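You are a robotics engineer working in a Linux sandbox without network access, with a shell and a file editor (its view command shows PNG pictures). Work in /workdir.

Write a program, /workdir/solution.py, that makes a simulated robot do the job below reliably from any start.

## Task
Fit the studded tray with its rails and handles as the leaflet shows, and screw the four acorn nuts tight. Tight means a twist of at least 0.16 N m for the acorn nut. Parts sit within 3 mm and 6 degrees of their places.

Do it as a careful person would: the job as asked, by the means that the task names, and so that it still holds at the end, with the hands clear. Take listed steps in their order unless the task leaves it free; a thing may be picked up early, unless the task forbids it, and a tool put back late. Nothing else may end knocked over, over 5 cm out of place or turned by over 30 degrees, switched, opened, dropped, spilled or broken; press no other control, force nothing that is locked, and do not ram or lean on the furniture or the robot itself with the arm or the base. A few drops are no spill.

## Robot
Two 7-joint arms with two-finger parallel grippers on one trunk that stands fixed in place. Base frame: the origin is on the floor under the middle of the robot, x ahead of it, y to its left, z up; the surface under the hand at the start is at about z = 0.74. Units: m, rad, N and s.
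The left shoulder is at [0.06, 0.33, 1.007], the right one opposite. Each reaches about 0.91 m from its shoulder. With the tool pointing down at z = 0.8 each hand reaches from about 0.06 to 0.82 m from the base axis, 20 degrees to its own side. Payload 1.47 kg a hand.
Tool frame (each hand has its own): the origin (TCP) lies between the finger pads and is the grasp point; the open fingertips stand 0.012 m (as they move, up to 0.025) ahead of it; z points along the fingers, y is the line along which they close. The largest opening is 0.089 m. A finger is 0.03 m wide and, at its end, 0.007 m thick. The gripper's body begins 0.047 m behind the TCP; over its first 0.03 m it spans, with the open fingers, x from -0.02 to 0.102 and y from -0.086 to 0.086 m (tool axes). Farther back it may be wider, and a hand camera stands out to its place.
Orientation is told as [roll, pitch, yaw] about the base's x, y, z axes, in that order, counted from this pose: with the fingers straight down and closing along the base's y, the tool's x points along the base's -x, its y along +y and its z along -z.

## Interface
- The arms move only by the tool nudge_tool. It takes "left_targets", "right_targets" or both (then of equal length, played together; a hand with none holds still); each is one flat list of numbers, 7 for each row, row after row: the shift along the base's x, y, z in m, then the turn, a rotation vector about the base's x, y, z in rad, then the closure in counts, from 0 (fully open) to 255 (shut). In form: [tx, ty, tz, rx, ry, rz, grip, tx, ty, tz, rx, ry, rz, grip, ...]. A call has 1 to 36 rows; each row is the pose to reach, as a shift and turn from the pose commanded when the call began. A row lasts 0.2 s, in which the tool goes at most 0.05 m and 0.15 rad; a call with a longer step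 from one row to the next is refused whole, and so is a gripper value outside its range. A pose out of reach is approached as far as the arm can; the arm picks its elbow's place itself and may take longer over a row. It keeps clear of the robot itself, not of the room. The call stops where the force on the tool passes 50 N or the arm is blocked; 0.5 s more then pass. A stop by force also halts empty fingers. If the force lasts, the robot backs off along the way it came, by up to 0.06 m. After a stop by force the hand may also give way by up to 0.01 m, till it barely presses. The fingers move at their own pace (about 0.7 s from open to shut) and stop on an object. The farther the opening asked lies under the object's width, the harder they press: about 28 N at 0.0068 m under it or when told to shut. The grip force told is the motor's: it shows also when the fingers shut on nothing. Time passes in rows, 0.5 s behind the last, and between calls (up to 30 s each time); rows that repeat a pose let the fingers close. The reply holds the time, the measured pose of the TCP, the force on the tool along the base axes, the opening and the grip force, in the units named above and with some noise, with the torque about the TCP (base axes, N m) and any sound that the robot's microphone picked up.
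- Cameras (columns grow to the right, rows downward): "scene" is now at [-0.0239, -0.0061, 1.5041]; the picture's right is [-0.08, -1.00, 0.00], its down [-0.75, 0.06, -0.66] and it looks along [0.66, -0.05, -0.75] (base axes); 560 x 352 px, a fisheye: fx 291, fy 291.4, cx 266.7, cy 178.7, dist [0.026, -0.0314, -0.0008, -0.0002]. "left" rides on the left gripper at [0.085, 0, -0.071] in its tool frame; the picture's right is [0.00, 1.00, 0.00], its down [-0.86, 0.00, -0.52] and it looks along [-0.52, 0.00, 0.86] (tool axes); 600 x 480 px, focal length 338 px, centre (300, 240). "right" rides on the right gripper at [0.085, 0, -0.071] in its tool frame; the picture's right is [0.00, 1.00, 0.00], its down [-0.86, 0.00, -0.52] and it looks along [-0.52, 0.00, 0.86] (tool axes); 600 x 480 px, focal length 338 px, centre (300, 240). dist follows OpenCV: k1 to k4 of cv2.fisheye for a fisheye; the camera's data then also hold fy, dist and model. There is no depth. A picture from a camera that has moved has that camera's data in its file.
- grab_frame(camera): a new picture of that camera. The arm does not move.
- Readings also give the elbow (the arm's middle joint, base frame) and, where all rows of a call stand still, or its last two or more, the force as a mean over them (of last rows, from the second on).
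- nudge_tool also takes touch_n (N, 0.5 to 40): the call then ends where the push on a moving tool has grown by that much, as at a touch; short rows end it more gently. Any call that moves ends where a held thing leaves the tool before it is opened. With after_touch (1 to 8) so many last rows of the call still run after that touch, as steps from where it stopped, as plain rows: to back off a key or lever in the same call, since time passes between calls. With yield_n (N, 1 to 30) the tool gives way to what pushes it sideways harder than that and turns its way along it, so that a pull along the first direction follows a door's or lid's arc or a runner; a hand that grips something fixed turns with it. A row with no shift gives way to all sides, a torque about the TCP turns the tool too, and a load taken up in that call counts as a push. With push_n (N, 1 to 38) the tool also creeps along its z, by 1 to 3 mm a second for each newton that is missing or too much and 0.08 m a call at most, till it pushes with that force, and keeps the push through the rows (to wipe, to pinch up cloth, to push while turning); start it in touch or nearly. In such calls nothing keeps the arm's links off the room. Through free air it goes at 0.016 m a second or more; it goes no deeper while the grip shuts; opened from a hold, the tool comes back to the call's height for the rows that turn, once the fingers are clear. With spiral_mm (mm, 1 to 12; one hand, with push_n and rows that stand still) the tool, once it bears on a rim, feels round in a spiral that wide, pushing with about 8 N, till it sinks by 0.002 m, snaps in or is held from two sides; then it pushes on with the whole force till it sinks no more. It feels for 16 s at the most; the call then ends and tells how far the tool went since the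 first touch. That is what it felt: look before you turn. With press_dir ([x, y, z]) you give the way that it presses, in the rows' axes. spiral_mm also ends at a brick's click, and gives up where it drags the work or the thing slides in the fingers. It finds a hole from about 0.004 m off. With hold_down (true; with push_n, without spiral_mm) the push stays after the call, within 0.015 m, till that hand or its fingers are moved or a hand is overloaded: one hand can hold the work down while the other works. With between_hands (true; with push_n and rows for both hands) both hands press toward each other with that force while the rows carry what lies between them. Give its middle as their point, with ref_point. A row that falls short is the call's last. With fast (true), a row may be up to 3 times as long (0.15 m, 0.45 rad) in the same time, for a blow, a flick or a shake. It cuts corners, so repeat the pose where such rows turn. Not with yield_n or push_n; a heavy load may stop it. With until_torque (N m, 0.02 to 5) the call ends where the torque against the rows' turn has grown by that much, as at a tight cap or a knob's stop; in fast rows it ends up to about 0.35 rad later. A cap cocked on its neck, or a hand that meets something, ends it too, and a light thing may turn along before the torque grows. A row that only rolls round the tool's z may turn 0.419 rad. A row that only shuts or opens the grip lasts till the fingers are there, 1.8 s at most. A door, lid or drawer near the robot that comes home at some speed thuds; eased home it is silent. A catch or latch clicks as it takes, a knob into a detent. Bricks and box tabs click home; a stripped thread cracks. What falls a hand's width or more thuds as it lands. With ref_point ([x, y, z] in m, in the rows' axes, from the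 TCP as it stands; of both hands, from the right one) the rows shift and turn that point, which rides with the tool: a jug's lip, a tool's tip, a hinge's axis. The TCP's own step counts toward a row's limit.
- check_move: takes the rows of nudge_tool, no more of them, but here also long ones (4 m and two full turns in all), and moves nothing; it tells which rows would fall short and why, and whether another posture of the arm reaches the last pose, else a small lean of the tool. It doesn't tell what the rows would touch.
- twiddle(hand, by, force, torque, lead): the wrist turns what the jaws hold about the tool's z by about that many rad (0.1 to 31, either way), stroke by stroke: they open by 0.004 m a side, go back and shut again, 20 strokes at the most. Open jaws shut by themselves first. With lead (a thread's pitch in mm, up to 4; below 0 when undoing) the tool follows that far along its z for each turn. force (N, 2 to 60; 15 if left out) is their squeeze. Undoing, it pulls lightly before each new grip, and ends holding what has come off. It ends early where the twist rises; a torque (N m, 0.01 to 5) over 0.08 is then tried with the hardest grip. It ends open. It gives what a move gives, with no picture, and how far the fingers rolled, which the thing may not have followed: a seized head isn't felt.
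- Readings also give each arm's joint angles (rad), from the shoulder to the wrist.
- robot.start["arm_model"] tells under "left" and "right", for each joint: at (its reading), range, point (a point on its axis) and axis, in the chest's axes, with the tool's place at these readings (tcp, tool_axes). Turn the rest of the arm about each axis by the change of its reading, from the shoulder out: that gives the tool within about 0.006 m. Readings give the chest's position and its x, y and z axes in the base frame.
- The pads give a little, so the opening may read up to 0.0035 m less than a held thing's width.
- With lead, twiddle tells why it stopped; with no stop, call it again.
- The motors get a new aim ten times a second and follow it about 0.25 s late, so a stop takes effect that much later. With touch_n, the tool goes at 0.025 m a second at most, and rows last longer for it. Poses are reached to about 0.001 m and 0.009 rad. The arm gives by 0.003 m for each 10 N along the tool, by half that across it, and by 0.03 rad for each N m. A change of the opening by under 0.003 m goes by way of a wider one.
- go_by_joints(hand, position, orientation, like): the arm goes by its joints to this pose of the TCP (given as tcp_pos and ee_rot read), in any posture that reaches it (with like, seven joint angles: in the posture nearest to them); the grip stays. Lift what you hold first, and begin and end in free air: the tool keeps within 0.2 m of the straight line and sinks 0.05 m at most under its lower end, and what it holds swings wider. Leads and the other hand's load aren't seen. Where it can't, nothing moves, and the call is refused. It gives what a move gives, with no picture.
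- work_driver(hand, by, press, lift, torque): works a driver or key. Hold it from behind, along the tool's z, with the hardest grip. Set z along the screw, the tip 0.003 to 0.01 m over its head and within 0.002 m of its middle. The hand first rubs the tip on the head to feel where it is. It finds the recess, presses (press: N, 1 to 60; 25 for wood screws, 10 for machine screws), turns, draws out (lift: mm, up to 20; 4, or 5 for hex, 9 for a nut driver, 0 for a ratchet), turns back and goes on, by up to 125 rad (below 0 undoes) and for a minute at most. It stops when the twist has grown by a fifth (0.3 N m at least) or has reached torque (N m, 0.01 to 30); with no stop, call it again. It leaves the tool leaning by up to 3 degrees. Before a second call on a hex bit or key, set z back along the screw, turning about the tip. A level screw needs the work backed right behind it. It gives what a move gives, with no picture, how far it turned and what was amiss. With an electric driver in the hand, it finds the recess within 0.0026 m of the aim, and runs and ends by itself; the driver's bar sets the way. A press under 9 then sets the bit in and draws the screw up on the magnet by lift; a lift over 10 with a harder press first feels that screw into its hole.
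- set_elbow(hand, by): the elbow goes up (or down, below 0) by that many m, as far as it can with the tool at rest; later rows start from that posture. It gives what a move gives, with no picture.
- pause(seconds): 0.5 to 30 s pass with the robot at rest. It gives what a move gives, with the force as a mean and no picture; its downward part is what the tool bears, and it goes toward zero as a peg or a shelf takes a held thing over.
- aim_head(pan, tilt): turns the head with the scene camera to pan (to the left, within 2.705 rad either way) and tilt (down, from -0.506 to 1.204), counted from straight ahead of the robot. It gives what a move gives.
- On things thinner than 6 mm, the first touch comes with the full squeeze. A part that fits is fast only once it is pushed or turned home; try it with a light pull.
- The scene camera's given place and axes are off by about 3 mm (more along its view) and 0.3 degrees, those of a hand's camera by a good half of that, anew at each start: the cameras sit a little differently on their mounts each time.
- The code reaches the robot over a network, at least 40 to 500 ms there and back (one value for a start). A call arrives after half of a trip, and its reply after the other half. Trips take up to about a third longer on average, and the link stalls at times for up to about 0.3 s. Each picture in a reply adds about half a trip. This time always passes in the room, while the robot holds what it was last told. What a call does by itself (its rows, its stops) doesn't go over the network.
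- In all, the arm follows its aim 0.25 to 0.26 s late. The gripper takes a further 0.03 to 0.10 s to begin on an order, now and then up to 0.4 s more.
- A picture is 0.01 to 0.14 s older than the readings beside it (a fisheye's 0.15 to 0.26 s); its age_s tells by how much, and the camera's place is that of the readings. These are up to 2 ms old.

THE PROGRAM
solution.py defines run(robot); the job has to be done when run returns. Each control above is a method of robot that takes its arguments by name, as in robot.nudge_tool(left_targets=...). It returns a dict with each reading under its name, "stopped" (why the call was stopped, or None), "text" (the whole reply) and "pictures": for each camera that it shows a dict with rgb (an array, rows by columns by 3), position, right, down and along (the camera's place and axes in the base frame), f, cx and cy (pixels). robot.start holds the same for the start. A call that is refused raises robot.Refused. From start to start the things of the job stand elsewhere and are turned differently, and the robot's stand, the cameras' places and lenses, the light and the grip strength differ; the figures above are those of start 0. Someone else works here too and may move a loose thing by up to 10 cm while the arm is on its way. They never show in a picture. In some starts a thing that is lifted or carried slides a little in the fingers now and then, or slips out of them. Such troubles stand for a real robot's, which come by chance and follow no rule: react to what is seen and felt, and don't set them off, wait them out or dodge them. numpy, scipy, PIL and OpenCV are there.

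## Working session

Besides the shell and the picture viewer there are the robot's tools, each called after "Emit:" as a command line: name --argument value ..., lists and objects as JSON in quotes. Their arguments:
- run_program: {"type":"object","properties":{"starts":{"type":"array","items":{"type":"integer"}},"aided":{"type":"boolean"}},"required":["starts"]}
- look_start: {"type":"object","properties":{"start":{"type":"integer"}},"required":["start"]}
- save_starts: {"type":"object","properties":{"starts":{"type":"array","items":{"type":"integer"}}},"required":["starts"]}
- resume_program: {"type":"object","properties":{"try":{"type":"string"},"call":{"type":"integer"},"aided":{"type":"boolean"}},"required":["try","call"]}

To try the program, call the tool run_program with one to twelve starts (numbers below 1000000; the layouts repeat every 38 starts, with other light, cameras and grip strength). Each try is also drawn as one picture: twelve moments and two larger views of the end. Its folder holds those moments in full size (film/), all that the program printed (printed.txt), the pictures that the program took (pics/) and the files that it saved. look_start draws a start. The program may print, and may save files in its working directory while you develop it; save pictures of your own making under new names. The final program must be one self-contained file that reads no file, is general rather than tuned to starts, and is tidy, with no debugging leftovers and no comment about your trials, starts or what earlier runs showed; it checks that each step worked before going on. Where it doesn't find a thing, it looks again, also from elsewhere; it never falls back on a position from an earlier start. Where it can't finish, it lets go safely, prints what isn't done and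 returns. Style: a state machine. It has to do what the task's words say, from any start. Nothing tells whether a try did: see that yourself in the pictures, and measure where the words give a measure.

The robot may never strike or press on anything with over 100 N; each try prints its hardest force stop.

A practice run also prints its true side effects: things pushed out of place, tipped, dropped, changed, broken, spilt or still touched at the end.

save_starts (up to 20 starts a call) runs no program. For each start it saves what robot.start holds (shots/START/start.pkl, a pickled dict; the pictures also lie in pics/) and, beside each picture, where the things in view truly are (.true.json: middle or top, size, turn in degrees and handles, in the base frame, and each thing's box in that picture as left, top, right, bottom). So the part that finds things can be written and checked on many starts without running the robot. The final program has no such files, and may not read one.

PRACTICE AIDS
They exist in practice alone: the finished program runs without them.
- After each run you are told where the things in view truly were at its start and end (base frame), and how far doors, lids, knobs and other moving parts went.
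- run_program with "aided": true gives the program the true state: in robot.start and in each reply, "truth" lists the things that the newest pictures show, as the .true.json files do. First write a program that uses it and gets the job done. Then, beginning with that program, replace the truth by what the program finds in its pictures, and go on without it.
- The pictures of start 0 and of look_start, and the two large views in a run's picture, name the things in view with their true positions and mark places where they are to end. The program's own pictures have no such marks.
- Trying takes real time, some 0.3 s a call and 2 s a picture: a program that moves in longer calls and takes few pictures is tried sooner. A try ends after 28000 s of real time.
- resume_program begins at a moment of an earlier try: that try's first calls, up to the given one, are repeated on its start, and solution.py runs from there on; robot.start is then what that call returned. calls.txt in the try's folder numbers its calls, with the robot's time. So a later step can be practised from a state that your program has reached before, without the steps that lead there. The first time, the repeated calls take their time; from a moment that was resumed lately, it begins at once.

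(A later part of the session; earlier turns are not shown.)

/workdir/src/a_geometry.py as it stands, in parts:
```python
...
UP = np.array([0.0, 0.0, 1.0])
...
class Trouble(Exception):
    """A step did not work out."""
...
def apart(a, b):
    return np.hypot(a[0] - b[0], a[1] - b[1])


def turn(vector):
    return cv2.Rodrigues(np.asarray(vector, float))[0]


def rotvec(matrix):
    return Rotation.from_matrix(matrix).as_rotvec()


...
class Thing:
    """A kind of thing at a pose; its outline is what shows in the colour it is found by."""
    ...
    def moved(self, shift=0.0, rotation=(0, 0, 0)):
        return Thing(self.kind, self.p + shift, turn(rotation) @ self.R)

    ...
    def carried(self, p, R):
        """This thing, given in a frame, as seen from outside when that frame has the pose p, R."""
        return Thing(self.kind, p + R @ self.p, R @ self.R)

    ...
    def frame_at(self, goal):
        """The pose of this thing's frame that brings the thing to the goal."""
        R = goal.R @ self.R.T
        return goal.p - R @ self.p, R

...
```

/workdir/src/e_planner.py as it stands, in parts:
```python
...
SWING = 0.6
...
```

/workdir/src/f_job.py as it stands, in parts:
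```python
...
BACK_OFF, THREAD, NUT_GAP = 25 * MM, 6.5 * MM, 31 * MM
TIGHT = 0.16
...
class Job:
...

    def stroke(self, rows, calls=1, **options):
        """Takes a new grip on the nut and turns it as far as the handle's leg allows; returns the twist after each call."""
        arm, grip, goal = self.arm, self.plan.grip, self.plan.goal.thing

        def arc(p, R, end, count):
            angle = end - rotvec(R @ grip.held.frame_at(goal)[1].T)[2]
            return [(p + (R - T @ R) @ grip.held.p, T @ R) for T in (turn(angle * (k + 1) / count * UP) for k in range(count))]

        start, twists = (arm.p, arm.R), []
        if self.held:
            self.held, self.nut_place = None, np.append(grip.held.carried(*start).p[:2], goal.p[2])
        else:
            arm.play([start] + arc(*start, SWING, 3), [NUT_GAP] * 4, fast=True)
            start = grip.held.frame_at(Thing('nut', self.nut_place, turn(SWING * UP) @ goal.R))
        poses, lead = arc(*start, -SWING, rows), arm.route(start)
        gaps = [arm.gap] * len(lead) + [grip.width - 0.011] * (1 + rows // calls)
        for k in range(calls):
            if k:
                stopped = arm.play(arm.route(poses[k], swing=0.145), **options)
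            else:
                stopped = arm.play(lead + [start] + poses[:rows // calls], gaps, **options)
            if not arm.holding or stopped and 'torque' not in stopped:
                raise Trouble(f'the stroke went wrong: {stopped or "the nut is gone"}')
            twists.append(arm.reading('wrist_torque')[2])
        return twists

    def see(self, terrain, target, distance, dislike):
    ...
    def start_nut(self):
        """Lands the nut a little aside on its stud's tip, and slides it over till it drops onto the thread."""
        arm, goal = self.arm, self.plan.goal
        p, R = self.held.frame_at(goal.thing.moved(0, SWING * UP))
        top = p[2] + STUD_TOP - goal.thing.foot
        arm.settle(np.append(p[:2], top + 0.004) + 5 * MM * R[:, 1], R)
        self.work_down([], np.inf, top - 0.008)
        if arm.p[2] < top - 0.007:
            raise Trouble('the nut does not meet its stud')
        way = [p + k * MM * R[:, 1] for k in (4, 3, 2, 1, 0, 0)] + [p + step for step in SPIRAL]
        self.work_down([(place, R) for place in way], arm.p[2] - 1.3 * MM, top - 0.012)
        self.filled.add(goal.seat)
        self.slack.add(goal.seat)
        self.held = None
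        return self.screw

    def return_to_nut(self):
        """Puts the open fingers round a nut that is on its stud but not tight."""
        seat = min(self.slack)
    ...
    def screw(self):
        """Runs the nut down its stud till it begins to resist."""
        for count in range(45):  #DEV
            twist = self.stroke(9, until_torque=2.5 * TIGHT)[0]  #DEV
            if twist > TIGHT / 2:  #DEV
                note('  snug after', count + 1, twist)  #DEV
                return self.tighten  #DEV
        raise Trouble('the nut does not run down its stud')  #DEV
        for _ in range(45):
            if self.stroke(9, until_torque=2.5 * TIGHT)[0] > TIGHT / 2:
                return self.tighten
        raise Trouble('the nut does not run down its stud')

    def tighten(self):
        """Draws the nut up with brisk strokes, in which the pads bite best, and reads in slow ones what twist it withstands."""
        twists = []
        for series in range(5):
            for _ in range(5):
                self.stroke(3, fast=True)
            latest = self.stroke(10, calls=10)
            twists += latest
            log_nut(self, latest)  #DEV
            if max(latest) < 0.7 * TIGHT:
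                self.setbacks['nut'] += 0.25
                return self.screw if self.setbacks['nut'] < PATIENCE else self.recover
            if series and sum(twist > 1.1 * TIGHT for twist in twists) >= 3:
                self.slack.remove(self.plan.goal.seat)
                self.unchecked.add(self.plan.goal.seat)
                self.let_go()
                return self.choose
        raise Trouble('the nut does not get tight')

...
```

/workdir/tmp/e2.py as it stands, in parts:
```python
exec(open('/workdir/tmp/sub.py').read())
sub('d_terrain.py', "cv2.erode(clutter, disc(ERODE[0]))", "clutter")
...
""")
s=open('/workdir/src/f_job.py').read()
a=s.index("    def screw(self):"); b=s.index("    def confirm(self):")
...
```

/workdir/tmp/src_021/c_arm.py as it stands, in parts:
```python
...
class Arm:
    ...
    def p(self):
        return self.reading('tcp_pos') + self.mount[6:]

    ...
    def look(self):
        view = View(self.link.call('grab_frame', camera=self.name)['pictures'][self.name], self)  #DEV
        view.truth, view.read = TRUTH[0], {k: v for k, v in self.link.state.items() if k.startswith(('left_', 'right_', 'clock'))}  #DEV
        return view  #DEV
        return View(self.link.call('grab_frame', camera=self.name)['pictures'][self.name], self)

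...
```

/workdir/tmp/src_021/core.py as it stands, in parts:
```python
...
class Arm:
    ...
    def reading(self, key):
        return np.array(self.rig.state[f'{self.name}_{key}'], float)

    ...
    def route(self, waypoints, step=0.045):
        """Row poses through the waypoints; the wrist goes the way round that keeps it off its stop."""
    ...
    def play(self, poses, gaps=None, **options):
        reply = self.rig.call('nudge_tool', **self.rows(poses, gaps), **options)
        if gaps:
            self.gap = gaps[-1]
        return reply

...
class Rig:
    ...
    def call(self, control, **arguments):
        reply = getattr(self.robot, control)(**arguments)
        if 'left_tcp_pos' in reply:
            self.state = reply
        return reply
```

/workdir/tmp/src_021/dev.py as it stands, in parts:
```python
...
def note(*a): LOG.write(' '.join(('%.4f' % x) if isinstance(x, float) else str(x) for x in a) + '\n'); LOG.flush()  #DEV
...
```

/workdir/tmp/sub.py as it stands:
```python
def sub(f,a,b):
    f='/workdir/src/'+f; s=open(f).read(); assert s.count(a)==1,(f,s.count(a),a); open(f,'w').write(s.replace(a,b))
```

```bash
cd /workdir; cat src/a_geometry.py src/e_planner.py; cat tmp/x4.py
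```

```text
"""Fits the studded tray with balusters, rails and handles, and screws its four acorn nuts tight."""
import collections
import contextlib
import copy
import functools
import itertools

import cv2
import numpy as np
from scipy.optimize import least_squares
from scipy.spatial import ConvexHull
from scipy.spatial.transform import Rotation

MM = 0.001
UP = np.array([0.0, 0.0, 1.0])
LEVEL = [(1.0, 0.0, 0.0), (0.0, 1.0, 0.0)]
TOOL_DOWN = np.diag([-1.0, 1.0, -1.0])
TABLE, FELT, RACK, TRAY_FLOOR, STUD_TOP = 0.740, 0.752, 0.760, 0.763, 0.816
STUDS = np.array([[120, 72, 0], [120, -72, 0], [-120, -72, 0], [-120, 72, 0]]) * MM


class Trouble(Exception):
    """A step did not work out."""


# ---------------------------------------------------------------- geometry

def unit(v):
    v = np.asarray(v, float)
    return v / np.maximum(np.linalg.norm(v, axis=-1, keepdims=True), 1e-12)


def dot(a, b):
    return np.sum(a * b, axis=-1)


def square_to(v, axis):
    return unit(v - dot(v, axis)[..., None] * axis)


def angle_between(a, b):
    return np.arccos(np.clip(dot(a, b), -1, 1))


def lean(a, b):
    """The shortest rotation from one direction to another."""
    return unit(np.cross(a, b)) * angle_between(a, b)


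def heading(angle):
    return np.array([np.cos(angle), np.sin(angle), 0.0])


def azimuth(v):
    return np.arctan2(v[1], v[0])


def wrap(angle):
    return (angle + np.pi) % (2 * np.pi) - np.pi


def apart(a, b):
    return np.hypot(a[0] - b[0], a[1] - b[1])


def turn(vector):
    return cv2.Rodrigues(np.asarray(vector, float))[0]


def rotvec(matrix):
    return Rotation.from_matrix(matrix).as_rotvec()


def circle(count):
    return np.arange(count) * 2 * np.pi / count


def either_way(values):
    return sorted({sign * value for value in values for sign in (1, -1)})


def tool_axes(side, pitch=0.0):
    """Tool pointing down with its camera toward the azimuth side; a positive pitch raises the camera."""
    return turn(UP * (side + np.pi)) @ turn([0.0, pitch, 0.0]) @ TOOL_DOWN


# ---------------------------------------------------------------- shapes: lists of convex pieces, given in mm

def lathe(*profile, x=0.0):
    return np.array([[x + r * np.cos(a), r * np.sin(a), z] for z, r in profile for a in circle(20)]) * MM


def block(xs, ys, zs):
    return np.array(list(itertools.product(xs, ys, zs))) * MM


def rod(a, b, radius):
    along = unit(np.subtract(b, a))
    across = unit(np.cross(along, [0.1, 0.2, 1.0]))
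    return np.array([end + radius * turn(along * t) @ across for end in (a, b) for t in circle(12)]) * MM


def wire(path, radius):
    return [rod(a, b, radius) for a, b in zip(path, path[1:])]


def eyes(x):
    return [lathe((-4, 8.7), (4, 8.7), x=s * x) for s in (1, -1)]


def rounded(x, y, z, radius):
    centres = [(x - radius, y - radius), (radius - x, y - radius), (radius - x, radius - y), (x - radius, radius - y)]
    path = [[*centre, z] + radius * heading((k + t) * np.pi / 2) for k, centre in enumerate(centres) for t in (0, 0.5, 1)]
    return path + path[:1]


def gripper(gap):
    """The fingers with their links, then the body, its back box and the camera, in the tool frame."""
    y, tip = gap / MM / 2, np.interp(gap, [0.03, 0.06, 0.089], [25, 21, 12])
    pieces = []
    for s in (1, -1):
        finger = [(y, tip), (y + 7, tip), (y + 12, tip - 22), (y + 19, tip - 45), (y, tip - 50)]
        link = [(y + 19, tip - 45), (y + 52, tip - 72), (50, -80), (y, tip - 50)]
        pieces += [np.array([[x, s * a, b] for a, b in outline for x in (-half, half)]) * MM
                   for outline, half in ((finger, 15), (link, 10))]
    body = np.vstack([block((-20, 20), (-52, 52), (-47,)), block((-40, 40), (-53, 53), (-150, -290))])
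    return pieces + [body, block((-54, -20), (-20, 20), (-120, -85)), block((66, 102), (-22, 22), (-90, -55))]


OUTLINE = {
    'baluster': [lathe((-14, 9), (-11.5, 9), (-9.8, 6)), lathe((14, 9), (11.5, 9), (9.8, 6)),
                 lathe((-10, 6), (10, 6)), lathe((-7.5, 6), (-3.5, 8.2), (0, 8.75), (3.5, 8.2), (7.5, 6))],
    'nut': [lathe((-15, 7.5), (-10, 7.5)), lathe((-11, 7.5), (-9.5, 12), (2, 11.8), (6.5, 10), (11, 2.5)),
            lathe((10.5, 2.3), (12.7, 3.6), (15, 1.5))],
    'rail': eyes(120) + [block((-114, 114), (-5.7, 5.7), (-4, 4))],
    'handle': eyes(72) + [piece for s in (1, -1) for piece in
                          wire([(s * 66, 0, -1), (s * 52.5, 0, 1), (s * 45, 0, 18), (s * 37.5, 0, 34), (s * 28.5, 0, 38.3)], 3)],
    'barrel': [rod((-28, 0, 38.3), (28, 0, 38.3), 7.7)],
    'tumbler': [lathe((0, 18), (58, 24.5))],
    'rim': wire([23.3 * heading(a) + 57.5 * UP for a in np.linspace(0, 2 * np.pi, 13)], 1.5),
    'tray': [block((-133, 133), (-85, 85), (0,))],
    'lip': wire(rounded(135, 87, 3, 14), 2.5),
    'board': [block((-176, 176), (-296, 296), (0,))],
}
BULK = {
    'handle': OUTLINE['barrel'],
    'tray': OUTLINE['lip'] + [lathe((53, 3)) + stud for stud in STUDS],
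    'board': [block((-180, 180), (-300, 300), (0,))] + [block((100, 180), (s * 79, s * 91), (8,)) for s in (1, -1)]
             + [lathe((9, 2.5)) + np.array([x, y, 0]) * MM for x in (-102, 42) for y in (-190, 190)],
}


class Thing:
    """A kind of thing at a pose; its outline is what shows in the colour it is found by."""

    def __init__(self, kind, p, R=np.eye(3)):
        self.kind, self.p, self.R = kind, np.array(p, float), R
        self.score = self.cover = self.in_sight = 0.0

    def moved(self, shift=0.0, rotation=(0, 0, 0)):
        return Thing(self.kind, self.p + shift, turn(rotation) @ self.R)

    def outline(self):
        return [piece @ self.R.T + self.p for piece in OUTLINE[self.kind]]

    def solid(self):
        return self.outline() + [piece @ self.R.T + self.p for piece in BULK.get(self.kind, [])]

    def local(self, p):
        return (p - self.p) @ self.R

    def carried(self, p, R):
        """This thing, given in a frame, as seen from outside when that frame has the pose p, R."""
        return Thing(self.kind, p + R @ self.p, R @ self.R)

    def within(self, p, R):
        return Thing(self.kind, (self.p - p) @ R, R.T @ self.R)

    def frame_at(self, goal):
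        """The pose of this thing's frame that brings the thing to the goal."""
        R = goal.R @ self.R.T
        return goal.p - R @ self.p, R

    @property
    def foot(self):
        return min(piece[:, 2].min() for piece in self.solid())

    @property
    def tilt(self):
        return float(angle_between(self.R[:, 2], UP))

    def resting(self, level):
        return self.moved(UP * (level - self.foot))


SEATS = ([Thing('baluster', stud + 14 * MM * UP) for stud in STUDS]
         + [Thing('rail', np.array([0, y, 32]) * MM) for y in (72, -72)]
         + [Thing('handle', np.array([x, 0, 40]) * MM, turn(UP * np.pi / 2)) for x in (120, -120)]
         + [Thing('nut', stud + 59 * MM * UP, turn(UP * np.pi / 2)) for stud in STUDS])


# ---------------------------------------------------------------- choosing grips and places

Hold = collections.namedtuple('Hold', 'xs z half inset width rolls')
Grip = collections.namedtuple('Grip', 'held merit lean width')
Goal = collections.namedtuple('Goal', 'thing merit seat')
Plan = collections.namedtuple('Plan', 'merit arm gap grip source goal')

HOLDS = {'baluster': Hold((0,), 0, (0, 0, 12.7), 0.4, 17.5, (0,)),
         'rail': Hold((0, 30, 52), 0, (6, 0, 0), 1.5, 13, (0, 0.25, 0.35, 0.45)),
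         'handle': Hold((0,), 38.3, (6, 0, 0), 3, 15.5, (0, 0.25, 0.5, 1.4, 1.6)),
         'nut': Hold((0,), -2.5, (0, 0, 5.5), 0.4, 25, (0,))}
TIGHT_SPOT_HOLDS = {'baluster': Hold((0,), 0, (6, 0, 0), 3, 28, (np.pi / 2,)),
                    'rail': Hold((0, 30, 52), 0, (6, 0, 0), 3, 8, (np.pi / 2,)),
                    'handle': Hold((74,), 0, (4, 0, 0), 3, 8, (np.pi / 2,)),
                    'nut': Hold((0,), -1, (0, 0, 0), 3, 29, (0.4, 0.8, 1.2))}
SWING = 0.6


@functools.lru_cache
def grips(kind, hold):
    """The ways to have a part between the pads, each with the part's pose in the tool frame."""
    pitches = np.arange(-20, 21) * 0.15 if kind in SMALL else np.arange(-4, 5) * 0.2
    found = []
    for x, pitch, roll in itertools.product(either_way(hold.xs), pitches, either_way(hold.rolls)):
        R = (turn([roll, 0, 0]) @ turn([0, pitch, 0]) @ TOOL_DOWN).T
        for depth, offset in itertools.product((0.5, 2, 3.5, 5, 6.5, 8, 11), (0, 4, -4, 8, -8)):
            place = np.array([offset, 0, 25 - depth]) * MM
            contacts = place / MM + np.outer((-1, 0, 1), R @ hold.half)
            inset = np.median(np.minimum(25 - contacts[:, 2], 15 - abs(contacts[:, 0])))
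            if inset > (3 if roll else hold.inset):
                merit = 0.2 * min(inset, 7 if kind == 'handle' else 5) - 0.02 * (abs(offset) + abs(x) + depth)
                held = Thing(kind, place - R @ [x, 0, hold.z] * MM, R)
                found.append(Grip(held, merit - 0.5 * np.hypot(np.sin(pitch) if roll else pitch, roll), (pitch, roll), hold.width * MM))
    return found


def fitting_grips(kind):
    """The grips to fit a part in: a rail flat on the pads, a nut nearly straight and with the fingertips above its foot."""
    if kind != 'nut':
        return [grip for grip in grips(kind, HOLDS[kind]) if kind != 'rail' or not grip.lean[1]]
    return [grip._replace(merit=-8 * abs(grip.lean[0])) for grip in grips(kind, HOLDS[kind])
            if abs(grip.lean[0]) < 0.35 and abs(grip.held.local(25 * MM * UP) + 6 * MM * UP).max() < 1.2 * MM]


def twins(thing, count=24):
    """The poses in which a thing looks the same."""
    spins = circle(count if thing.kind in SMALL else 2)
    return [Thing(thing.kind, thing.p, thing.R @ turn(UP * spin)) for spin in spins]


def sources(part):
    """The poses that a loose part may be taken to have; a baluster has no upper end."""
    return [Goal(Thing(part.kind, twin.p, twin.R @ turn([flip, 0, 0])), 0, None)
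            for twin in twins(part) for flip in ((0, np.pi) if part.kind == 'baluster' else (0,))]


def seat_goals(tray, seats):
    """Poses on the studs; a baluster may be let go above its seat, a nut is rated in the middle of a late stroke."""
    goals = []
    for seat in seats:
        thing = SEATS[seat].carried(tray.p, tray.R)
        for lift in {'baluster': (0, 0.012, 0.025), 'nut': (0.002,)}.get(thing.kind, (0,)):
            goals += [Goal(twin, -30 * lift, seat) for twin in twins(thing.moved(UP * lift), 2 if thing.kind == 'nut' else 16)]
    return goals


def better_ways(part):
    """Rated ways to set a part down, none of them worse than how it lies; from a slight tilt it rights itself."""
    tilts = {'rail': {0: 0, 14: -0.3, 22: -0.4, 50: -2}, 'handle': {0: 0, 7: -1}}.get(part.kind, {0: 0, 12: -0.5, 22: -1.5})
    tilts.update({tilt: -3 - tilt / 50 for tilt in RESTS[part.kind][1:] if np.radians(tilt + 10) < part.tilt})
    return [(turn(np.radians([0, tilt, 0] if part.kind in SMALL else [tilt, 0, 0])), tilts[abs(tilt)]) for tilt in either_way(tilts)]


def rest_goals(part, ways, terrain, board, arms):
    """Poses on free spots of the felt, the roomier and the better in reach of both arms the better."""
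    kind, grid = part.kind, Grid(board.p, (0.2, 0.32), 4 * MM)
    points = grid.points() + FELT * UP
    free = np.all(np.abs(board.local(points)[..., :2]) < [0.2, 0.32], axis=-1) & (SPACE.lookup(terrain.tight, points) < FELT + MM)
    room = cv2.distanceTransform(np.uint8(free), cv2.DIST_L2, 5) * grid.cell
    shared = np.minimum(*(arm.ease(points + 0.08 * UP, tool_axes(0)) for arm in arms))
    merit = 25 * np.minimum(room, 0.06) + np.clip(shared, -2, 0.6)
    merit[(room < 0.022) | np.any(np.abs(board.local(points)[..., :2]) > [0.155, 0.275], axis=-1)] = -np.inf
    axes = [(turn(UP * yaw) @ R, rating) for R, rating in ways for yaw in circle(12)]
    toppling = 6 * MM * (kind == 'rail' and part.tilt > 1)
    shapes = [(Thing(kind, -R[:, 2] * HOLDS[kind].z * MM, R).resting(toppling), rating) for R, rating in axes]
    bodies = [np.vstack([np.linspace(piece[0], piece[-1], 12) for piece in shape.solid()] + shape.solid()) for shape, _ in shapes]
    goals = []
    while merit.max() > -np.inf and len(goals) < 6 * len(shapes):
        cell = np.unravel_index(merit.argmax(), merit.shape)
        goals += [Goal(shape.moved(points[cell]), merit[cell] + rating, None) for (shape, rating), body in zip(shapes, bodies)
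                  if np.all(np.abs(SPACE.lookup(terrain.wide, body + points[cell]) - FELT) < MM)]
        merit[np.linalg.norm(points - points[cell], axis=-1) < 0.05] = -np.inf
    return [goal for goal in goals if apart(goal.thing.p, part.p) > 0.04 or abs(goal.thing.tilt - part.tilt) > 0.4]


def footing(tray, board):
    """How far inside the board's edges each stud stands, and with it the foot below it."""
    return np.min([0.18, 0.3] - np.abs(board.local(STUDS @ tray.R.T + tray.p)[:, :2]), axis=1)


def safer_footing(tray, board, terrain):
    """The worst placed stud, and the shift of it that best brings the tray onto the board without pushing anything."""
    corner = tray.R @ STUDS[footing(tray, board).argmin()]
    rim = tray.local(skin(tray.outline(), 5 * MM))

    def merit(shift):
        spin = np.cross(corner, shift) / (2 * corner @ corner)
        moved = tray.moved(shift - np.cross(spin, corner), spin)
        pushing = np.count_nonzero(SPACE.lookup(terrain.roomy, rim @ moved.R.T + moved.p) > FELT + MM)
        return min(footing(moved, board).min(), 0.012) - 0.15 * np.linalg.norm(shift) - 3 * MM * pushing ** 0.5

    return tray.p + corner, max((reach * heading(way) for reach in np.arange(0, 0.045, 0.004) for way in circle(24)), key=merit)


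def best_goals(arm, terrain, gap, options, goals, luck):
    """For each grip the merit of the best goal that the hand can get to, and that goal."""
    merit = np.array([goal.merit for goal in goals]) + luck * np.random.rand(len(options), len(goals))
    R = np.array([goal.thing.R for goal in goals]) @ np.array([grip.held.R.T for grip in options])[:, None]
    places = np.array([goal.thing.p for goal in goals]) + 0 * merit[..., None]
    p = places - dot(R, np.array([grip.held.p for grip in options])[:, None, None])
    live = R[..., 2, 2] < 0.1
    screwing = goals[0].thing.kind == 'nut' and goals[0].seat is not None
    ease = np.ones_like(merit)
    for swing, back in ((SWING, 0), (-SWING, 0), (SWING, 0.02)) if screwing else ((0, 0), (0, 0.02)):
        swung = turn(swing * UP)
        hand = places[live] + (p - places - back * R[..., 2])[live] @ swung.T + 2 * back * UP
        ease[live] = np.minimum(ease[live], arm.ease(hand, swung @ R[live]))
        live &= ease > 0
    merit = np.where(live, merit + np.minimum(ease, 0.7), -np.inf)
    best, chosen = np.full(len(options), -np.inf), np.zeros(len(options), int)
    while True:
        rows = np.flatnonzero(merit.max(axis=1) > best)
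        if not len(rows):
            return best, [goals[k] for k in chosen]
        columns = merit[rows].argmax(axis=1)
        rated = merit[rows, columns] - terrain.crowding(p[rows, columns], R[rows, columns], gap)
        chosen[rows] = np.where(rated > best[rows], columns, chosen[rows])
        best[rows], merit[rows, columns] = np.maximum(best[rows], rated), -np.inf


def plan_move(part, options, goals, arms, terrain, luck):
    """The best way for one of the arms, the first if it does as well, to take the part to one of the goals."""
    plans = []
    for spare in (8 * MM, 4 * MM):
        gap = options[0].width + spare
        for preference, arm in enumerate(arms if goals and not plans else ()):
            merits, starts = best_goals(arm, terrain, gap, options, sources(part), luck)
            picks = sorted(((merit + grip.merit - 0.2 * preference, grip, start.thing)
                            for merit, grip, start in zip(merits, options, starts) if merit > -np.inf), key=lambda pick: -pick[0])
            for k in range(0, len(picks), 60):
                if picks[k][0] + max(goal.merit for goal in goals) + 0.7 > max([plan.merit for plan in plans], default=-np.inf):
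                    ends = zip(*best_goals(arm, terrain, gap, [grip for _, grip, _ in picks[k:k + 60]], goals, luck))
                    plans += [Plan(merit + more, arm, gap, grip, start, goal)
                              for (merit, grip, start), (more, goal) in zip(picks[k:], ends) if more > -np.inf]
    return max(plans, key=lambda plan: plan.merit, default=None)


def plan_step(part, seats, board, tray, arms, terrain, luck):
    """A move to a seat; failing that, to a better way up or a better place; failing that, out of a tight spot."""
    kind, plan = part.kind, None
    if seats and (kind != 'nut' or part.tilt < 0.1):
        plan = plan_move(part, fitting_grips(kind), seat_goals(tray, seats), arms, terrain, luck)
    same_ways = [(source.thing.R, 0) for source in sources(part)]
    for holds, ways in itertools.product((HOLDS, TIGHT_SPOT_HOLDS), (better_ways(part), same_ways)):
        if not plan:
            plan = plan_move(part, grips(kind, holds[kind]), rest_goals(part, ways, terrain, board, arms), arms, terrain, luck)
    return plan

def nut_truth(job, goal):
    job.arm.look()
    T = [t for t in TRUTH[0] if t['name'] == 'acorn nut' and apart(t['centre'], goal.thing.p) < 0.01]
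    return (T[0]['yaw'], T[0]['centre'][2]) if T else (np.nan, np.nan)

NUTS = [0]
def screw(self):
    arm, grip, goal = self.arm, self.plan.grip, self.plan.goal
    middle = grip.held.frame_at(goal.thing)[1]
    place = np.append(grip.held.carried(arm.p, arm.R).p[:2], goal.thing.p[2])
    def arc(p, R, end, rows):
        turns = [turn((end - rotvec(R @ middle.T)[2]) * k / rows * UP) for k in range(1, rows + 1)]
        return [(p + (R - T @ R) @ grip.held.p, T @ R) for T in turns]
    def at(a, dz=0): return grip.held.frame_at(Thing('nut', place + dz * UP, turn(a * UP) @ goal.thing.R))
    def log(tag):
        T, F, G, w, a = arm.reading('wrist_torque'), arm.reading('contact_force'), arm.reading('grip_force'), arm.width, rotvec(arm.R @ middle.T)[2]
        y, z = nut_truth(self, goal)
        note('  X %-8s hand %6.1f nut %7.1f z %.4f T %.3f w %.4f G %.1f' % (tag, np.degrees(a), y, z, T[2], w, G), F)
        return y, z, T[2]
    def back(a=SWING):
        s = (arm.p, arm.R); arm.play([s] + arc(*s, a, 3), [NUT_GAP] * 4, fast=True)
    def stroke(end=-SWING, gap=grip.width - 0.011, rows=9, dz=0, first=False, **o):
        if not first: back()
        start = (arm.p, arm.R) if first else at(SWING, dz)
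        return arm.play([start] * 2 + arc(*start, end, rows), [arm.gap] + [gap] * (rows + 1), **o)
    NUTS[0] += 1
    for k in range(50):
        stroke(first=k == 0)
        if k >= 24:
            y, z, T = log('run%d' % k)
            if z < 0.82235 or T > 0.06: break
    if NUTS[0] in (1, 3):
        high = 0
        for k in range(4):
            back(); start = at(SWING); arm.play([start] * 2, [arm.gap, grip.width - 0.011]); log('shut')
            for a in np.linspace(SWING, -SWING, 11)[1:]:
                arm.play([at(a)]); y, z, T = log('step'); high += T > 0.12
            if high > 3: break
    else:
        for k in range(4):
            stroke(); y, z, T = log('full')
            if T > 0.1: break
    def full():
        for k in range(3): stroke(); log('full')
    def shut():
        for k in range(3): stroke(gap=0); log('gap0')
    def fast():
        for k in range(2): stroke(gap=0, rows=3, fast=True); log('fast')
    def twid():
        for k in range(2):
            back(0.2); arm.play([at(0.2)] * 2); log('pre')
            r = self.link.call('twiddle', hand=arm.name, by=0.4, force=60, torque=0.3); note('   ', r['text'][-420:].replace('\n', ' | ')); log('twiddle')
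    def deep():
        for dz in (-0.003, 0.003): stroke(gap=0, dz=dz); log('dz%+d' % (dz / MM))
    for f in {1: (full, shut, fast, deep, twid), 2: (shut, full, twid), 3: (twid, full, shut), 4: (full, fast, deep, shut)}[NUTS[0]]:
        f()
    back(0); log('open')
    self.slack.remove(goal.seat); self.unchecked.add(goal.seat); self.let_go()
    return self.choose
Job.screw = screw
```

```bash
cd /workdir; cat > tmp/e1.py <<'EOF'
exec(open('/workdir/tmp/sub.py').read())
sub('f_job.py', '''    def stroke(self, rows, calls=1, **options):
        """Takes a new grip on the nut and turns it as far as the handle's leg allows; returns the twist after each call."""
        arm, grip, goal = self.arm, self.plan.grip, self.plan.goal.thing

        def arc(p, R, end, count):
            angle = end - rotvec(R @ grip.held.frame_at(goal)[1].T)[2]
            return [(p + (R - T @ R) @ grip.held.p, T @ R) for T in (turn(angle * (k + 1) / count * UP) for k in range(count))]

        start, twists = (arm.p, arm.R), []
        if self.held:
            self.held, self.nut_place = None, np.append(grip.held.carried(*start).p[:2], goal.p[2])
        else:
            arm.play([start] + arc(*start, SWING, 3), [NUT_GAP] * 4, fast=True)
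            start = grip.held.frame_at(Thing('nut', self.nut_place, turn(SWING * UP) @ goal.R))
        poses, lead = arc(*start, -SWING, rows), arm.route(start)
        gaps = [arm.gap] * len(lead) + [grip.width - 0.011] * (1 + rows // calls)
        for k in range(calls):
            if k:
                stopped = arm.play(arm.route(poses[k], swing=0.145), **options)
            else:
                stopped = arm.play(lead + [start] + poses[:rows // calls], gaps, **options)
            if not arm.holding or stopped and 'torque' not in stopped:
                raise Trouble(f'the stroke went wrong: {stopped or "the nut is gone"}')
            twists.append(arm.reading('wrist_torque')[2])
        return twists
''', '''    def arc(self, start, end, rows):
        """Hand poses that swing round the nut from a pose to an angle, counted from the middle of the stroke."""
        (p, R), held = start, self.plan.grip.held
        angle = end - rotvec(R @ held.frame_at(self.plan.goal.thing)[1].T)[2]
        turns = [turn(angle * (k + 1) / rows * UP) for k in range(rows)]
        return [(p + (R - T @ R) @ held.p, T @ R) for T in turns]

    def twist(self, poses, gaps=None, **options):
        """Turns the nut through the poses; returns the twist on it at the end."""
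        stopped = self.arm.play(poses, gaps, **options)
        if not self.arm.holding or stopped and 'torque' not in stopped:
            raise Trouble(f'the stroke went wrong: {stopped or "the nut is gone"}')
        return self.arm.reading('wrist_torque')[2]

    def stroke(self, rows, end=-SWING, **options):
        """Opens, swings back as far as the handle's leg allows, grips the nut anew and turns it; returns the twist."""
        arm, grip = self.arm, self.plan.grip
        arm.play([(arm.p, arm.R)] + self.arc((arm.p, arm.R), SWING, 3), [NUT_GAP] * 4, fast=True)
        start = grip.held.frame_at(self.plan.goal.thing.moved(0, SWING * UP))
        lead, poses = arm.route(start), [start] + self.arc(start, end, rows)
        return self.twist(lead + poses, [NUT_GAP] * len(lead) + [grip.width - 0.011] * len(poses), **options)
''')
sub('f_job.py', '''        self.slack.add(goal.seat)
        self.held = None
        return self.screw
''', '''        self.slack.add(goal.seat)
        place, self.held = np.append(self.held.carried(arm.p, arm.R).p[:2], goal.thing.p[2]), None
        self.plan = self.plan._replace(goal=goal._replace(thing=Thing('nut', place, goal.thing.R)))
        self.twist(self.arc((arm.p, arm.R), -SWING, 9), until_torque=2.5 * TIGHT)
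        return self.screw
''')
sub('f_job.py', '''        for count in range(45):  #DEV
            twist = self.stroke(9, until_torque=2.5 * TIGHT)[0]  #DEV
            if twist > TIGHT / 2:  #DEV
                note('  snug after', count + 1, twist)  #DEV
                return self.tighten  #DEV
        raise Trouble('the nut does not run down its stud')  #DEV
        for _ in range(45):
            if self.stroke(9, until_torque=2.5 * TIGHT)[0] > TIGHT / 2:
                return self.tighten
''', '''        for _ in range(45):
            if self.stroke(9, until_torque=2.5 * TIGHT) > TIGHT / 2:
                note('  snug after', _ + 1, self.arm.reading('wrist_torque')[2])  #DEV
                return self.tighten
''')
sub('f_job.py', '''        twists = []
        for series in range(5):
            for _ in range(5):
                self.stroke(3, fast=True)
            latest = self.stroke(10, calls=10)
            twists += latest
''', '''        arm, twists = self.arm, []
        for series in range(5):
            for _ in range(5):
                self.stroke(3, fast=True)
            latest = [self.stroke(1, 0.8 * SWING)]
            latest += [self.twist(arm.route(pose)) for pose in self.arc((arm.p, arm.R), -SWING, 9)]
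            twists += latest
''')
open('/workdir/src/dev.py','a').write('''
def log_nut(job, latest):  #DEV
    job.arm.look(); goal = job.plan.goal.thing  #DEV
    T = [t for t in TRUTH[0] if t['name'] == 'acorn nut' and apart(t['centre'], goal.p) < 0.01]  #DEV
    note('  twists', np.round(latest, 2), 'G %.1f' % job.arm.reading('grip_force'), 'yaw %.1f z %.4f' % (T[0]['yaw'], T[0]['centre'][2]) if T else '')  #DEV
''')
EOF
python tmp/e1.py; tail -c 900 src/dev.py; grep -n "def screw" -A48 tmp/src_021/f_job.py | head -70
```

```text
ms]))  #DEV
    pickle.dump((STATES, cv2.imencode('.png', np.uint8(np.clip((job.clutter - TABLE) * 500 + 0.5, 0, 255)))[1]), open('states.pkl', 'wb'))  #DEV
STATES = []  #DEV
def log_confirm(job, views, seat, part):  #DEV
    empty = [Match(views, t, 0.015).rate(t).cover for t in job.seated([k for k, x in enumerate(SEATS) if x.kind == part.kind and k not in job.filled])]  #DEV
    note('  confirm', part.kind, seat, '%.2f' % part.cover, error(part), 'empty', np.round(empty, 2))  #DEV
    keep('confirm', views, part=(part.kind, part.p, part.R))  #DEV

def log_nut(job, latest):  #DEV
    job.arm.look(); goal = job.plan.goal.thing  #DEV
    T = [t for t in TRUTH[0] if t['name'] == 'acorn nut' and apart(t['centre'], goal.p) < 0.01]  #DEV
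    note('  twists', np.round(latest, 2), 'G %.1f' % job.arm.reading('grip_force'), 'yaw %.1f z %.4f' % (T[0]['yaw'], T[0]['centre'][2]) if T else '')  #DEV
367:    def screw(self):
368-        """Turns the nut in strokes that stay clear of the handle's leg, till it withstands the twist in mid-stroke."""
369-        arm, grip, goal = self.arm, self.plan.grip, self.plan.goal
370-        middle = grip.held.frame_at(goal.thing)[1]
371-        place = np.append(grip.held.carried(arm.p, arm.R).p[:2], goal.thing.p[2])
372-        twist, proofs = 0.0, 0
373-
374-        def arc(p, R, end, rows):
375-            turns = [turn((end - rotvec(R @ middle.T)[2]) * k / rows * UP) for k in range(1, rows + 1)]
376-            return [(p + (R - T @ R) @ grip.held.p, T @ R) for T in turns]
377-
378-        for stroke in range(55):
379-            start, snug = (arm.p, arm.R), twist > TIGHT / 2
380-            if stroke or not arm.holding:
381-                arm.play([start] + arc(*start, SWING, 3), [NUT_GAP] * 4, fast=True)
382-                start = grip.held.frame_at(Thing('nut', place, turn(SWING * UP) @ goal.thing.R))
383-            poses = [start] * 2 + arc(*start, 0 if snug else -SWING, 9)
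384-            stopped = arm.play(poses, [arm.gap] + [grip.width - 0.011] * 10, until_torque=2.5 * TIGHT)
385-            twist = arm.reading('wrist_torque')[2]
386-            note('  stroke', stroke, '%.2f' % rotvec(arm.R @ middle.T)[2], np.round((grip.held.carried(arm.p, arm.R).p - goal.thing.p) / MM, 1), arm.reading('contact_force'), arm.reading('wrist_torque'), arm.width, self.link.state['clock'], stopped or '') if stroke % 10 == 0 or stopped or snug or twist > TIGHT / 2 else 0  #DEV
387-            if not arm.holding or stopped and 'torque' not in stopped:
388-                raise Trouble(f'the stroke went wrong: {stopped or "the nut is gone"}')
389-            proofs = proofs + (twist > 1.15 * TIGHT) if snug else 0
390-            if proofs == 2:
391-                self.slack.remove(goal.seat)
392-                self.unchecked.add(goal.seat)
393-                self.let_go()
394-                return self.choose
395-        raise Trouble('the nut does not get tight')
396-
397-    def confirm(self):
398-        """Looks whether a part sits on its seat and the tray is still in place."""
399-        seat = min(self.unchecked)
400-        views = self.see_around([(self.seated([seat])[0].p + self.tray.p) / 2] * 2, 0.23, 0.45)
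401-        self.track_tray(views)
402-        part = self.seated([seat])[0].moved(THREAD / 2 * UP * (seat in self.slack))
403-        Match(views, part, 0.015).rate(part)
404-        log_confirm(self, views, seat, part)  #DEV
405-        self.unchecked.remove(seat)
406-        if part.cover < 0.25:
407-            self.filled.remove(seat)
408-            self.slack.discard(seat)
409-            self.stale = True
410-            raise Trouble(f'the {part.kind} is not on its seat')
411-        return self.choose
412-
413-    def recover(self):
414-        """Puts back what the hand still holds, or else frees the hand and notes what has to be looked at again."""
415-        arm, goal = self.arm, self.plan and self.plan.goal
```

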